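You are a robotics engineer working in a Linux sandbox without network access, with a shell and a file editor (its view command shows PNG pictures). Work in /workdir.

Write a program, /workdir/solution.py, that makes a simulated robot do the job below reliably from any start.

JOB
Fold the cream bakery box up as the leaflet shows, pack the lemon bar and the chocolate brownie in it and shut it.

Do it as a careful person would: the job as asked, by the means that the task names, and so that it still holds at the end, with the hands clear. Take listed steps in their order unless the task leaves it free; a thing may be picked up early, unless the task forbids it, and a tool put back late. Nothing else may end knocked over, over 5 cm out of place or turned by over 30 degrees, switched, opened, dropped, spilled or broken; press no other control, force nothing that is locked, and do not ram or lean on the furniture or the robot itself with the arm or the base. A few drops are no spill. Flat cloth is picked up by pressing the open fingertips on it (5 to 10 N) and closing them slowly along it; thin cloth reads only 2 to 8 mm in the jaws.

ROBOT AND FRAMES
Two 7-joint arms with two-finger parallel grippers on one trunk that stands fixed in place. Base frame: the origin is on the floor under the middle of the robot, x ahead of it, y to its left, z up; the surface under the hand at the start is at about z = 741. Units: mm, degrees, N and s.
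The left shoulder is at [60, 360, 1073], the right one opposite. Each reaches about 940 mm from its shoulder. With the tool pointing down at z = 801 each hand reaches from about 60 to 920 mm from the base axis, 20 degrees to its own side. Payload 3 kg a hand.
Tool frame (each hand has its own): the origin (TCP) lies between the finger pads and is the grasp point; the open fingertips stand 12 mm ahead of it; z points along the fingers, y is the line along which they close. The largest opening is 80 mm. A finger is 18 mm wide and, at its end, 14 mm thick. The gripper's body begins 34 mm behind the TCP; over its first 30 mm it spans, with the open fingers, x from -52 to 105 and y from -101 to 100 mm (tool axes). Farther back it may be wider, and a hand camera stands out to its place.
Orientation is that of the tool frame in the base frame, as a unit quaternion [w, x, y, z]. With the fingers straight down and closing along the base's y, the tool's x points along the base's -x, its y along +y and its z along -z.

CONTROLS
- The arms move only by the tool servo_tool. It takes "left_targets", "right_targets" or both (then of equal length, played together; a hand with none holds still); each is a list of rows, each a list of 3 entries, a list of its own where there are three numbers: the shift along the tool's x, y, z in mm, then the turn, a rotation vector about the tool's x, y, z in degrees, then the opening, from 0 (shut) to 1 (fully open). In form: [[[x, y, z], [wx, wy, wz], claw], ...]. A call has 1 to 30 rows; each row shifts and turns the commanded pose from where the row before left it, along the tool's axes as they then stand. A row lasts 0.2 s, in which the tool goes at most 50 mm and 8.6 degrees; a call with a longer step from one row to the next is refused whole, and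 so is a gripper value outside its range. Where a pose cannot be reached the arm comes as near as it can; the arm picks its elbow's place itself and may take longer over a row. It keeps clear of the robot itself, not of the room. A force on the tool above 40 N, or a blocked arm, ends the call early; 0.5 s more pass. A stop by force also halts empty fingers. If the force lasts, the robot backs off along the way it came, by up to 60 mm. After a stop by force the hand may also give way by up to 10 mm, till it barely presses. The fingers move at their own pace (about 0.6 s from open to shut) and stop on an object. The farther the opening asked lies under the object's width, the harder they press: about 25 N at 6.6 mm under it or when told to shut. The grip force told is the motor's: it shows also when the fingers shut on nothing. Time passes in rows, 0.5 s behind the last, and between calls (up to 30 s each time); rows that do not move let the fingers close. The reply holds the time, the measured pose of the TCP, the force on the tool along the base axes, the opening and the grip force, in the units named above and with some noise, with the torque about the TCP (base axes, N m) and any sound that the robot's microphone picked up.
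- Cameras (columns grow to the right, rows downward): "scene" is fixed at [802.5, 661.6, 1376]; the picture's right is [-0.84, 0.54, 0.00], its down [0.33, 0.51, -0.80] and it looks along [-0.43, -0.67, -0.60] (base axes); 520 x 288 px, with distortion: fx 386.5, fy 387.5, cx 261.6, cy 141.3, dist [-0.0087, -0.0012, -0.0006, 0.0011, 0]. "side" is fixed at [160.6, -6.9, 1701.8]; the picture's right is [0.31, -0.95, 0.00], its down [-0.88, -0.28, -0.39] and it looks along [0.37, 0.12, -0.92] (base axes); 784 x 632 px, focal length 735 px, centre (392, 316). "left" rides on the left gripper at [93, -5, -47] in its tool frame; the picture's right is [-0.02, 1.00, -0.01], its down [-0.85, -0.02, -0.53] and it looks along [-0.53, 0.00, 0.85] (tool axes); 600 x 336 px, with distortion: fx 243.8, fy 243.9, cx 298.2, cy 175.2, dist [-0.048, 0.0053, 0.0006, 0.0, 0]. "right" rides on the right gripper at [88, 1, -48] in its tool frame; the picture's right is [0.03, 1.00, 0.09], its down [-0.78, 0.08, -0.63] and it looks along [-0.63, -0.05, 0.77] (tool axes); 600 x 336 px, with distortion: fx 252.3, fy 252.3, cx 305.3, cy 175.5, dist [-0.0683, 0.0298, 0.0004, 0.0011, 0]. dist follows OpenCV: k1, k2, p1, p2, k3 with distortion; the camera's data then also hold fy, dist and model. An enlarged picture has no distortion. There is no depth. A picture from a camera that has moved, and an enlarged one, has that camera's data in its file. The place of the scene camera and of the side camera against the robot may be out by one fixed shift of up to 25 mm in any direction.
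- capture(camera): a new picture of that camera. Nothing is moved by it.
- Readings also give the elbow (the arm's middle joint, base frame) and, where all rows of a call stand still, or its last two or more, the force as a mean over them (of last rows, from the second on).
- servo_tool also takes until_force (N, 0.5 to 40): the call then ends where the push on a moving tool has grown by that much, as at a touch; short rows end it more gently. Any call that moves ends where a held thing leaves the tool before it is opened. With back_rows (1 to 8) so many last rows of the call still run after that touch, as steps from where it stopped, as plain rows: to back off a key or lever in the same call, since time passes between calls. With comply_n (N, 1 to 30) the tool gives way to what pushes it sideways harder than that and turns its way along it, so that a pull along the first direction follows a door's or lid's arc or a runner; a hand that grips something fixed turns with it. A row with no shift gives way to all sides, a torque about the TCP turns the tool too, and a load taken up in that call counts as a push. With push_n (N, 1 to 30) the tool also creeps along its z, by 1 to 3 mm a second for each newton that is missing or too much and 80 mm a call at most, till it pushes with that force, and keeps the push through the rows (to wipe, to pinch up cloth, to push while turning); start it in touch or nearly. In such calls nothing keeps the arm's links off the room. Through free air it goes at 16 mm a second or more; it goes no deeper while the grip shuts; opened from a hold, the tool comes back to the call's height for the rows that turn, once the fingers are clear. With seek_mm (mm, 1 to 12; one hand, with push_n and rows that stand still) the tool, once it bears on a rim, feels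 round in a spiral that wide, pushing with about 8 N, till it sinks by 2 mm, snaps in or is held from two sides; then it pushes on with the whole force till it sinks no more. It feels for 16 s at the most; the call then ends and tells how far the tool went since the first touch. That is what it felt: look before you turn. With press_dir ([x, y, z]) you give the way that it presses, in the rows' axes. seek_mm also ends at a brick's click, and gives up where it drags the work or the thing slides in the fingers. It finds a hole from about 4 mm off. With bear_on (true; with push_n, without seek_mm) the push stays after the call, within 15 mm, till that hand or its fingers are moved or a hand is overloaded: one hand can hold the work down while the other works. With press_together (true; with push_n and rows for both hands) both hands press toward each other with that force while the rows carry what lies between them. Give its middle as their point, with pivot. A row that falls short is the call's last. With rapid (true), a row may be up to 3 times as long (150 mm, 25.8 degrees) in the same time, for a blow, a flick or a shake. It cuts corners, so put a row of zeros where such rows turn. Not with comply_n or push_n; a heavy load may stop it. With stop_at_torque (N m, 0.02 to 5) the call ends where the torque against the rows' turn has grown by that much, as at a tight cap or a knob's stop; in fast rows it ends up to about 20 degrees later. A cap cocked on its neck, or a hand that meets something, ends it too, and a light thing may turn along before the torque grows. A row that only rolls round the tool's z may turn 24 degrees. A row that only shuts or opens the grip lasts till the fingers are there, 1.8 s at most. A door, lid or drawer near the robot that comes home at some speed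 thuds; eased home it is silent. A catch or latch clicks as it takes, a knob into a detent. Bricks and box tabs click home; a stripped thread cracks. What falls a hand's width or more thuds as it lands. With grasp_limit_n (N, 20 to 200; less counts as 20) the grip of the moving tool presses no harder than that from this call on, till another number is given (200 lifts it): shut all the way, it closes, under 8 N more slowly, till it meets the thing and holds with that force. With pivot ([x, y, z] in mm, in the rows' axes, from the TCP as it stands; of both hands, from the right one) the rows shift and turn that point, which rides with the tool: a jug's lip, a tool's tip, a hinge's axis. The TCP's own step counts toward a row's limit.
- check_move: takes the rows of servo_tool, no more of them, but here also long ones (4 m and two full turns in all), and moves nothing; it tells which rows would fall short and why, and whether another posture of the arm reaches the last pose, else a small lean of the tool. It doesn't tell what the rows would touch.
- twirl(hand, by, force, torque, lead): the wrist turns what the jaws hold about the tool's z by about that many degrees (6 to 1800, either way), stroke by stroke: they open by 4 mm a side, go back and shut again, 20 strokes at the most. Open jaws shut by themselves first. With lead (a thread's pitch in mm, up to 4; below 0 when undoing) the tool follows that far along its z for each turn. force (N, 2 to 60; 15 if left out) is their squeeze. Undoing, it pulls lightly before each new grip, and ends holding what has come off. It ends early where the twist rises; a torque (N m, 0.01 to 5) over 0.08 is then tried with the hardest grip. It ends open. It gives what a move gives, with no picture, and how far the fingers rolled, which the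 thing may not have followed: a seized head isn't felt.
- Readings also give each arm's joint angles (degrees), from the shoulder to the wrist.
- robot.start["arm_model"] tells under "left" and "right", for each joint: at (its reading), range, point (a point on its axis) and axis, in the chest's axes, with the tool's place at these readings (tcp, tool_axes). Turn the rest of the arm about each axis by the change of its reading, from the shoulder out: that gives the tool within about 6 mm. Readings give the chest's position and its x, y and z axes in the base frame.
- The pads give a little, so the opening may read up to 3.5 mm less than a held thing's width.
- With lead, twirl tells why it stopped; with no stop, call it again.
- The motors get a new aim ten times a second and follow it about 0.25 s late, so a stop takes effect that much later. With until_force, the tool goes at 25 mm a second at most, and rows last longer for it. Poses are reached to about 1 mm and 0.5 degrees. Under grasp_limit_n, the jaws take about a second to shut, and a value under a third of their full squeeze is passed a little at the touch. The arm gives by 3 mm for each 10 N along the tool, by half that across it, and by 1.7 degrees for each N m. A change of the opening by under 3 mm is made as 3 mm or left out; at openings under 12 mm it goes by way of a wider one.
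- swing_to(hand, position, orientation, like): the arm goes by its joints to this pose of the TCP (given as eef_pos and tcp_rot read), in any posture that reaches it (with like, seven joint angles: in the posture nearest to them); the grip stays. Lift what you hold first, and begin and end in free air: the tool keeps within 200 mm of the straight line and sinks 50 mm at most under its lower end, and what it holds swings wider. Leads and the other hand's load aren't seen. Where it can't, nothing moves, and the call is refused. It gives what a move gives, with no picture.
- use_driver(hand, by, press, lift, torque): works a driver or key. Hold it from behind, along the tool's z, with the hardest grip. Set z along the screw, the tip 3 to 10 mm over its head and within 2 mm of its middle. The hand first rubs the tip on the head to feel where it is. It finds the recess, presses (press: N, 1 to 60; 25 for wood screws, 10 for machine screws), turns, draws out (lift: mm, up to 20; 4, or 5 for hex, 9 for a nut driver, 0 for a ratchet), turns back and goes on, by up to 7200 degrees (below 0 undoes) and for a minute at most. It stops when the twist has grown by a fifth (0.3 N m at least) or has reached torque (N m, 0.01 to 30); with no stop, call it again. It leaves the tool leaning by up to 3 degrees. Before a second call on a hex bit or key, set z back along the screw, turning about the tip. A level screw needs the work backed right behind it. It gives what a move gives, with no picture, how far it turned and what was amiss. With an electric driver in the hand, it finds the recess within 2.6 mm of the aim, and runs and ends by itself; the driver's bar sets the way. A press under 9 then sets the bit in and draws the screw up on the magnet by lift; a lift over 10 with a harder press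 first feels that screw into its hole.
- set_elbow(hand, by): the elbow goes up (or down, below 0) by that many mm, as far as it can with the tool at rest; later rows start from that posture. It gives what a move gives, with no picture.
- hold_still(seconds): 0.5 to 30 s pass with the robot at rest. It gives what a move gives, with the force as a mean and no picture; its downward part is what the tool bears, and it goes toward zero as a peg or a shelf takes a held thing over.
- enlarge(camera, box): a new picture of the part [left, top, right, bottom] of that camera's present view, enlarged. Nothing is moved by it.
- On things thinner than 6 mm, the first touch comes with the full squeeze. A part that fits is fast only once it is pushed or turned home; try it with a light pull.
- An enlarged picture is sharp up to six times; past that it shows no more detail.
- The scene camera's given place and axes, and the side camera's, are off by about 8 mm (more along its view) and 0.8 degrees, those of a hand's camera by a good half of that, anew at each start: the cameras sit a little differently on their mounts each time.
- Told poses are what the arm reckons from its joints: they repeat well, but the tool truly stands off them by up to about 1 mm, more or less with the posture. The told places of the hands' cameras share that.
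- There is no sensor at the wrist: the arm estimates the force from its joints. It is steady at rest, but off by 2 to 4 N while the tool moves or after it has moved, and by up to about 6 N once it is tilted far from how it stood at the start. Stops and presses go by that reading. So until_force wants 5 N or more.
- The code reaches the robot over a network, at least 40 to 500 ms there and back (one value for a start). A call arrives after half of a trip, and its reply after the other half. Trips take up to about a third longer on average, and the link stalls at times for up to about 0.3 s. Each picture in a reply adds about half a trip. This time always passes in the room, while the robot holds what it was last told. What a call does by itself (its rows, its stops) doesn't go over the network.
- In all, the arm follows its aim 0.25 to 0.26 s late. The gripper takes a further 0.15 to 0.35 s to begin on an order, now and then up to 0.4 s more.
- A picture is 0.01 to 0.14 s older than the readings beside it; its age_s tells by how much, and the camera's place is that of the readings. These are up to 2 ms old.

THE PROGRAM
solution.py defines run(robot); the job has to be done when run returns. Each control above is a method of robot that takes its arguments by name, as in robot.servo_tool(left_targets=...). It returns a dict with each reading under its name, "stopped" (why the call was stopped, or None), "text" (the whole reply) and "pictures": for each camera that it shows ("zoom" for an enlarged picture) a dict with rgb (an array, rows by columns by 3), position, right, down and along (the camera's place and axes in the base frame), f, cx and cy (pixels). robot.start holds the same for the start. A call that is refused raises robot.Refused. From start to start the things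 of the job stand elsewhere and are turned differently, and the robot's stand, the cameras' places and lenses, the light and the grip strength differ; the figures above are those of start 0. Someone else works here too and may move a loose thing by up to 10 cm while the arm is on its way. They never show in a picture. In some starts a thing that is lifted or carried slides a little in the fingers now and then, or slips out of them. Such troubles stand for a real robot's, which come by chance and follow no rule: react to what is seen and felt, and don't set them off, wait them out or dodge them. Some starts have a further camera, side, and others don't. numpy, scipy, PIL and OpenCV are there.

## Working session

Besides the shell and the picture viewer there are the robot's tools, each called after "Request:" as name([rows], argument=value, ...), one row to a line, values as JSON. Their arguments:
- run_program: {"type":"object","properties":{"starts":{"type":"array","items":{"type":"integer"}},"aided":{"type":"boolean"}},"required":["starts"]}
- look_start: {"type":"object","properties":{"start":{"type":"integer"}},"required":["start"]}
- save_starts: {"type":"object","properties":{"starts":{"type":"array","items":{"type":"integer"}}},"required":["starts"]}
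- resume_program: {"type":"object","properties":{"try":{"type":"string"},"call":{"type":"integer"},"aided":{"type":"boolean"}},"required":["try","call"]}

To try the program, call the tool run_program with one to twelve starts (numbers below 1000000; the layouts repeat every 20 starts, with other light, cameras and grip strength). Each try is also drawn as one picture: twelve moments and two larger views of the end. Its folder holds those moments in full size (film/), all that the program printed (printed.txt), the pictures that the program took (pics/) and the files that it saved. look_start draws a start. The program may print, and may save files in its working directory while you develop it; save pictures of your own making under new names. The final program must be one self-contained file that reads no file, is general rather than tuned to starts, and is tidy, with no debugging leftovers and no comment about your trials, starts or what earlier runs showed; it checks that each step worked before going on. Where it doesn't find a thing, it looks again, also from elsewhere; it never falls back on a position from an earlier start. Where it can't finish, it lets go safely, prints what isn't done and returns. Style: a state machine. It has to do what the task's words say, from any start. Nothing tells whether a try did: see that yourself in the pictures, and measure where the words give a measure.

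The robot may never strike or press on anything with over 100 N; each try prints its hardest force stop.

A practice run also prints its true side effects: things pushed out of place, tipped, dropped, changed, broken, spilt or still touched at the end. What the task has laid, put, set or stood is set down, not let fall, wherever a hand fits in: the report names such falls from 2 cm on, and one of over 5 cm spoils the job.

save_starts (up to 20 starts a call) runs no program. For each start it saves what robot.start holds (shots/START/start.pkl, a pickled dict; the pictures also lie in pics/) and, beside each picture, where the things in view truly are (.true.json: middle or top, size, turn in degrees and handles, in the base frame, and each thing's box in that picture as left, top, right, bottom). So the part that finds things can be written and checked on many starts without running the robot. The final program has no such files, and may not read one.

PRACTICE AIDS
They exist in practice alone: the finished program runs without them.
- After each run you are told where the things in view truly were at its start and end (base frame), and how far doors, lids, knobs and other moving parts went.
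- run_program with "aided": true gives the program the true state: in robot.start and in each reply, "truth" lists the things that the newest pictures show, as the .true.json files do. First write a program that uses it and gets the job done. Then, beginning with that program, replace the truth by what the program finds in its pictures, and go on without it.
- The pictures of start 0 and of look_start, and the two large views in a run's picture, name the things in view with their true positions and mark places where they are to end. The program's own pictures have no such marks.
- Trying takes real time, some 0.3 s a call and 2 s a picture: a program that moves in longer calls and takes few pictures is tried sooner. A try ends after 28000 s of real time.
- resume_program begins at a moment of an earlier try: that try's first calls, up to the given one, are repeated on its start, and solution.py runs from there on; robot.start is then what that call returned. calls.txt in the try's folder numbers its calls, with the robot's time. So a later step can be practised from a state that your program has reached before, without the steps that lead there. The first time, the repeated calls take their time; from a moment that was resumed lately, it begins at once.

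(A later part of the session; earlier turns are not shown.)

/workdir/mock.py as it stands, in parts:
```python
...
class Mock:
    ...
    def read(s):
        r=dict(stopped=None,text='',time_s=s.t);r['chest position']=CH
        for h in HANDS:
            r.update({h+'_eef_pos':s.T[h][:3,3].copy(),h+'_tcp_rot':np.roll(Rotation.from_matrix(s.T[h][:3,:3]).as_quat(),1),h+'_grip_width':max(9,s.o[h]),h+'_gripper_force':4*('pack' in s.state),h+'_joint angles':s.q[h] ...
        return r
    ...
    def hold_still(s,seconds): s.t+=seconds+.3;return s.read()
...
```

View /workdir/ends.png

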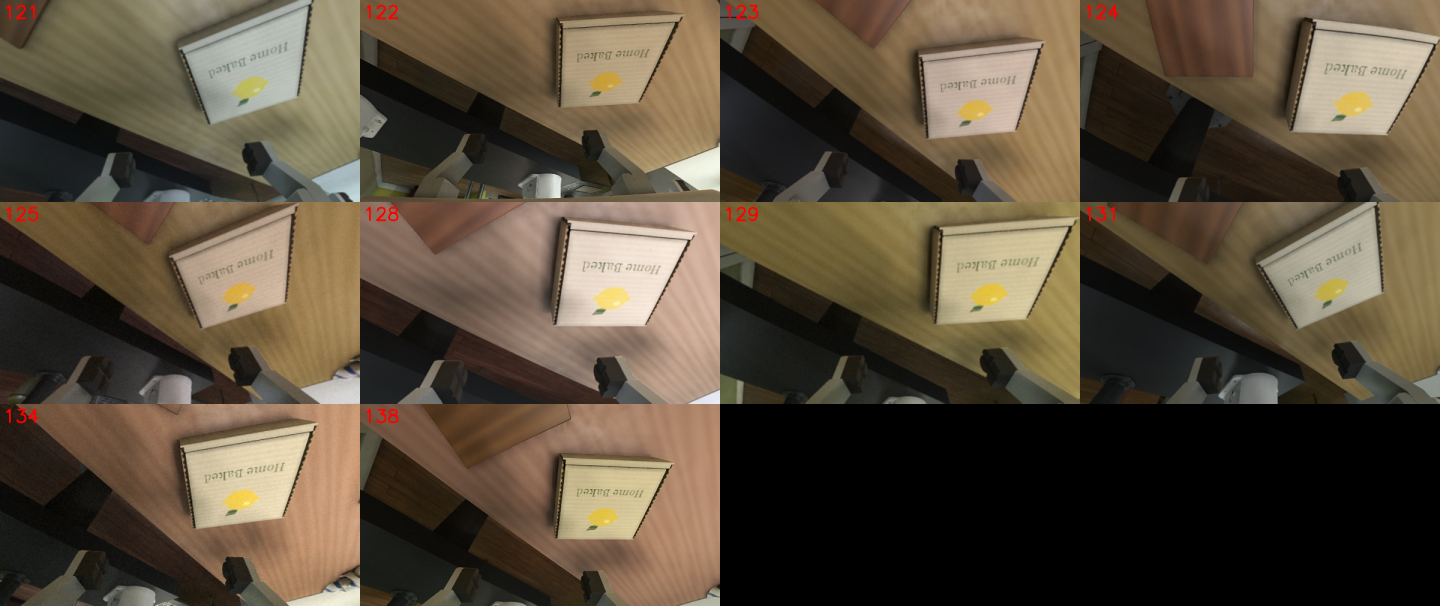

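```bash
cd /workdir && cat > solution.py <<'E'
def run(robot):
    rs = [robot.start] + [robot.hold_still(seconds=s) for s in [1.5] + [0.5] * 7]
    print(robot.start.get("stopped"), [(r["left_grip_width"], r["left_gripper_force"]) for r in rs])
E
```

```text
(no output)
```

Request:
resume_program(try="093_start122", call=368)

```text
start 122: the program ran to its end; ended at 882 s after 8 calls; force stops 0; side effects: brownie bar is still touched; picture: runs/094_start122/film.png
truly, at the start (base frame, mm): cream bakery box middle [545.0, 0.0, 743.0], turned -157.0 degrees; lemon bar middle [559.0, 285.0, 764.0], turned 97.0 degrees; cream bakery box inside top [545.0, -1.0, 744.0], turned -157.0 degrees; chocolate brownie middle [647.0, 271.0, 764.0], turned 80.0 degrees; cream bakery box right side middle [450.0, -40.0, 743.0], turned to 0.0 degrees (shut 90.0, open 0.0); cream bakery box right front ear middle [411.0, 53.0, 743.0], turned to -0.0 degrees (shut 90.0, open 0.0); cream bakery box right back ear middle [488.0, -130.0, 743.0], turned to 0.0 degrees (shut 90.0, open 0.0); cream bakery box front wall middle [507.0, 91.0, 743.0], turned to -0.0 degrees (shut 90.0, open 0.0); cream bakery box wall top middle [497.0, 114.0, 743.0], turned to -0.0 degrees (shut 90.0, open 0.0); cream bakery box back wall middle [583.0, -90.0, 743.0], turned to -0.0 degrees (shut 90.0, open 0.0); cream bakery box inner wall middle [487.0, 136.0, 743.0], turned to 0.0 degrees (shut 90.0, open 0.0); cream bakery box right lid wing middle [534.0, -215.0, 743.0], turned to 0.0 degrees (shut 90.0, open 0.0); serving board middle [595.0, 283.0, 746.0], turned -96.0 degrees; cream bakery box left side middle [640.0, 40.0, 743.0], turned to 0.0 degrees (shut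 90.0, open 0.0); cream bakery box lid middle [619.0, -176.0, 743.0], turned to 0.0 degrees (shut 90.0, open 0.0); cream bakery box left front ear middle [601.0, 133.0, 743.0], turned to -0.0 degrees (shut 90.0, open 0.0)
truly, at the end (base frame, mm): cream bakery box middle [549.0, -23.0, 743.0], turned 136.0 degrees; lemon bar middle [520.0, -1.0, 757.0], turned 46.0 degrees; cream bakery box inside top [548.0, -24.0, 744.0], turned 136.0 degrees; chocolate brownie middle [647.0, 271.0, 764.0], turned 80.0 degrees; serving board middle [595.0, 283.0, 746.0], turned -96.0 degrees; cream bakery box right front ear middle [560.0, 68.0, 765.0], turned to 89.6 degrees (shut 90.0, open 0.0); cream bakery box left lid wing middle [477.0, -223.0, 756.0], turned to 56.2 degrees (shut 90.0, open 0.0); cream bakery box front wall middle [602.0, 33.0, 764.0], turned to 89.4 degrees (shut 90.0, open 0.0); cream bakery box wall top middle [599.0, 31.0, 786.0], turned to 81.4 degrees (shut 90.0, open 0.0); cream bakery box inner wall middle [597.0, 28.0, 766.0], turned to 97.6 degrees (shut 90.0, open 0.0); cream bakery box left back ear middle [539.0, -117.0, 765.0], turned to 86.4 degrees (shut 90.0, open 0.0); cream bakery box left front ear middle [639.0, -7.0, 765.0], turned to 89.5 degrees (shut 90.0, open 0.0); cream bakery box right side middle [489.0, 34.0, 764.0], turned to 88.6 degrees (shut 90.0, open 0.0); cream bakery box left side middle [608.0, -79.0, 764.0], turned to 88.6 degrees (shut 90.0, open 0.0); cream bakery box lid flap middle [369.0, -212.0, 760.0], turned to 96.8 degrees (shut 90.0, open 0.0); cream bakery box lid middle [417.0, -161.0, 743.0], turned to -0.0 degrees (shut 90.0, open 0.0)
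truly, parts that move: cream bakery box right side turns from 90 (shut) to 0 (open) degrees: 0 at the start, 0 to 145.8 on the way, 88.6 at the end; cream bakery box right front ear turns from 90 (shut) to 0 (open) degrees: -0 at the start, -27.6 to 163 on the way, 89.6 at the end; cream bakery box right back ear turns from 90 (shut) to 0 (open) degrees: 0 at the start, -27.5 to 164.1 on the way, 85 at the end; cream bakery box front wall turns from 90 (shut) to 0 (open) degrees: -0 at the start, -0.1 to 90.8 on the way, 89.4 at the end; cream bakery box wall top turns from 90 (shut) to 0 (open) degrees: -0 at the start, -0.1 to 98.1 on the way, 81.4 at the end; cream bakery box back wall turns from 90 (shut) to 0 (open) degrees: -0 at the start, -0.1 to -0 on the way, 0 at the end; cream bakery box inner wall turns from 90 (shut) to 0 (open) degrees: 0 at the start, 0 to 101.5 on the way, 97.6 at the end; cream bakery box right lid wing turns from 90 (shut) to 0 (open) degrees: 0 at the start, 0 to 98.4 on the way, 53.4 at the end
None [(44.5, 6.2), (42.8, 1.9), (42.8, 1.3), (42.8, 1.7), (42.8, 1.7), (42.8, 1.0), (42.8, 1.6), (42.8, 1.4), (42.8, 2.0)]
```

Request:
resume_program(try="093_start122", call=379)

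```text
start 122: the program ran to its end; ended at 899 s after 8 calls; force stops 0; side effects: brownie bar broken; brownie bar is still touched; picture: runs/095_start122/film.png
truly, at the start (base frame, mm): cream bakery box middle [545.0, 0.0, 743.0], turned -157.0 degrees; lemon bar middle [559.0, 285.0, 764.0], turned 97.0 degrees; cream bakery box inside top [545.0, -1.0, 744.0], turned -157.0 degrees; chocolate brownie middle [647.0, 271.0, 764.0], turned 80.0 degrees; cream bakery box right side middle [450.0, -40.0, 743.0], turned to 0.0 degrees (shut 90.0, open 0.0); cream bakery box right front ear middle [411.0, 53.0, 743.0], turned to -0.0 degrees (shut 90.0, open 0.0); cream bakery box right back ear middle [488.0, -130.0, 743.0], turned to 0.0 degrees (shut 90.0, open 0.0); cream bakery box front wall middle [507.0, 91.0, 743.0], turned to -0.0 degrees (shut 90.0, open 0.0); cream bakery box wall top middle [497.0, 114.0, 743.0], turned to -0.0 degrees (shut 90.0, open 0.0); cream bakery box back wall middle [583.0, -90.0, 743.0], turned to -0.0 degrees (shut 90.0, open 0.0); cream bakery box inner wall middle [487.0, 136.0, 743.0], turned to 0.0 degrees (shut 90.0, open 0.0); cream bakery box right lid wing middle [534.0, -215.0, 743.0], turned to 0.0 degrees (shut 90.0, open 0.0); serving board middle [595.0, 283.0, 746.0], turned -96.0 degrees; cream bakery box left side middle [640.0, 40.0, 743.0], turned to 0.0 degrees (shut 90.0, open 0.0); cream bakery box lid middle [619.0, -176.0, 743.0], turned to 0.0 degrees (shut 90.0, open 0.0); cream bakery box left front ear middle [601.0, 133.0, 743.0], turned to -0.0 degrees (shut 90.0, open 0.0)
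truly, at the end (base frame, mm): cream bakery box middle [549.0, -23.0, 743.0], turned 136.0 degrees; lemon bar middle [520.0, -1.0, 757.0], turned 46.0 degrees; cream bakery box inside top [548.0, -24.0, 744.0], turned 136.0 degrees; chocolate brownie middle [648.0, 271.0, 764.0], turned 80.0 degrees; serving board middle [595.0, 283.0, 746.0], turned -96.0 degrees; cream bakery box left lid wing middle [477.0, -223.0, 756.0], turned to 56.2 degrees (shut 90.0, open 0.0); cream bakery box front wall middle [602.0, 33.0, 764.0], turned to 89.4 degrees (shut 90.0, open 0.0); cream bakery box wall top middle [599.0, 31.0, 786.0], turned to 81.4 degrees (shut 90.0, open 0.0); cream bakery box inner wall middle [597.0, 28.0, 766.0], turned to 97.6 degrees (shut 90.0, open 0.0); cream bakery box left back ear middle [539.0, -117.0, 765.0], turned to 86.4 degrees (shut 90.0, open 0.0); cream bakery box right side middle [489.0, 34.0, 764.0], turned to 88.6 degrees (shut 90.0, open 0.0); cream bakery box left side middle [608.0, -79.0, 764.0], turned to 88.6 degrees (shut 90.0, open 0.0); cream bakery box lid flap middle [369.0, -212.0, 760.0], turned to 96.8 degrees (shut 90.0, open 0.0); cream bakery box lid middle [417.0, -161.0, 743.0], turned to -0.0 degrees (shut 90.0, open 0.0); cream bakery box back wall middle [481.0, -94.0, 743.0], turned to 0.0 degrees (shut 90.0, open 0.0); cream bakery box right back ear middle [455.0, -38.0, 765.0], turned to 85.0 degrees (shut 90.0, open 0.0)
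truly, parts that move: cream bakery box right side turns from 90 (shut) to 0 (open) degrees: 0 at the start, 0 to 88.6 on the way, 88.6 at the end; cream bakery box right front ear turns from 90 (shut) to 0 (open) degrees: -0 at the start, -0 to -0 on the way, -0 at the end; cream bakery box right back ear turns from 90 (shut) to 0 (open) degrees: 0 at the start, 0 to 85 on the way, 85 at the end; cream bakery box front wall turns from 90 (shut) to 0 (open) degrees: -0 at the start, -0 to 89.4 on the way, 89.4 at the end; cream bakery box wall top turns from 90 (shut) to 0 (open) degrees: -0 at the start, -0 to 81.4 on the way, 81.4 at the end; cream bakery box back wall turns from 90 (shut) to 0 (open) degrees: -0 at the start, -0 to -0 on the way, 0 at the end; cream bakery box inner wall turns from 90 (shut) to 0 (open) degrees: 0 at the start, 0 to 97.6 on the way, 97.6 at the end; cream bakery box right lid wing turns from 90 (shut) to 0 (open) degrees: 0 at the start, 0 to 0 on the way, 0 at the end
None [(45.1, 2.4), (41.2, 1.0), (41.2, 0.4), (41.4, 0.9), (41.4, 0.9), (41.2, 0.2), (41.2, 0.8), (41.4, 1.1), (41.4, 1.0)]
```

```bash
cd /workdir && cp final_v3.py solution.py && cmp solution.py runs/093_start121/solution.py && echo "solution.py is the version that was tried"
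```

```text
solution.py is the version that was tried
```

```bash
cd /workdir && cmp solution.py final_v3.py && echo same && python -c "import ast;ast.parse(open('solution.py').read());print('parses')" && wc -l solution.py && grep -nE "open\(|pickle|np\.load|imread|imwrite|truth|\.save\(" solution.py; grep -nE "#.*(start [0-9]|trial|run [0-9]|debug)" solution.py; ls -d */ | tail -20
```

```text
same
parses
1397 solution.py
__pycache__/
pics/
runs/
shots/
src/
start0/
v/
```

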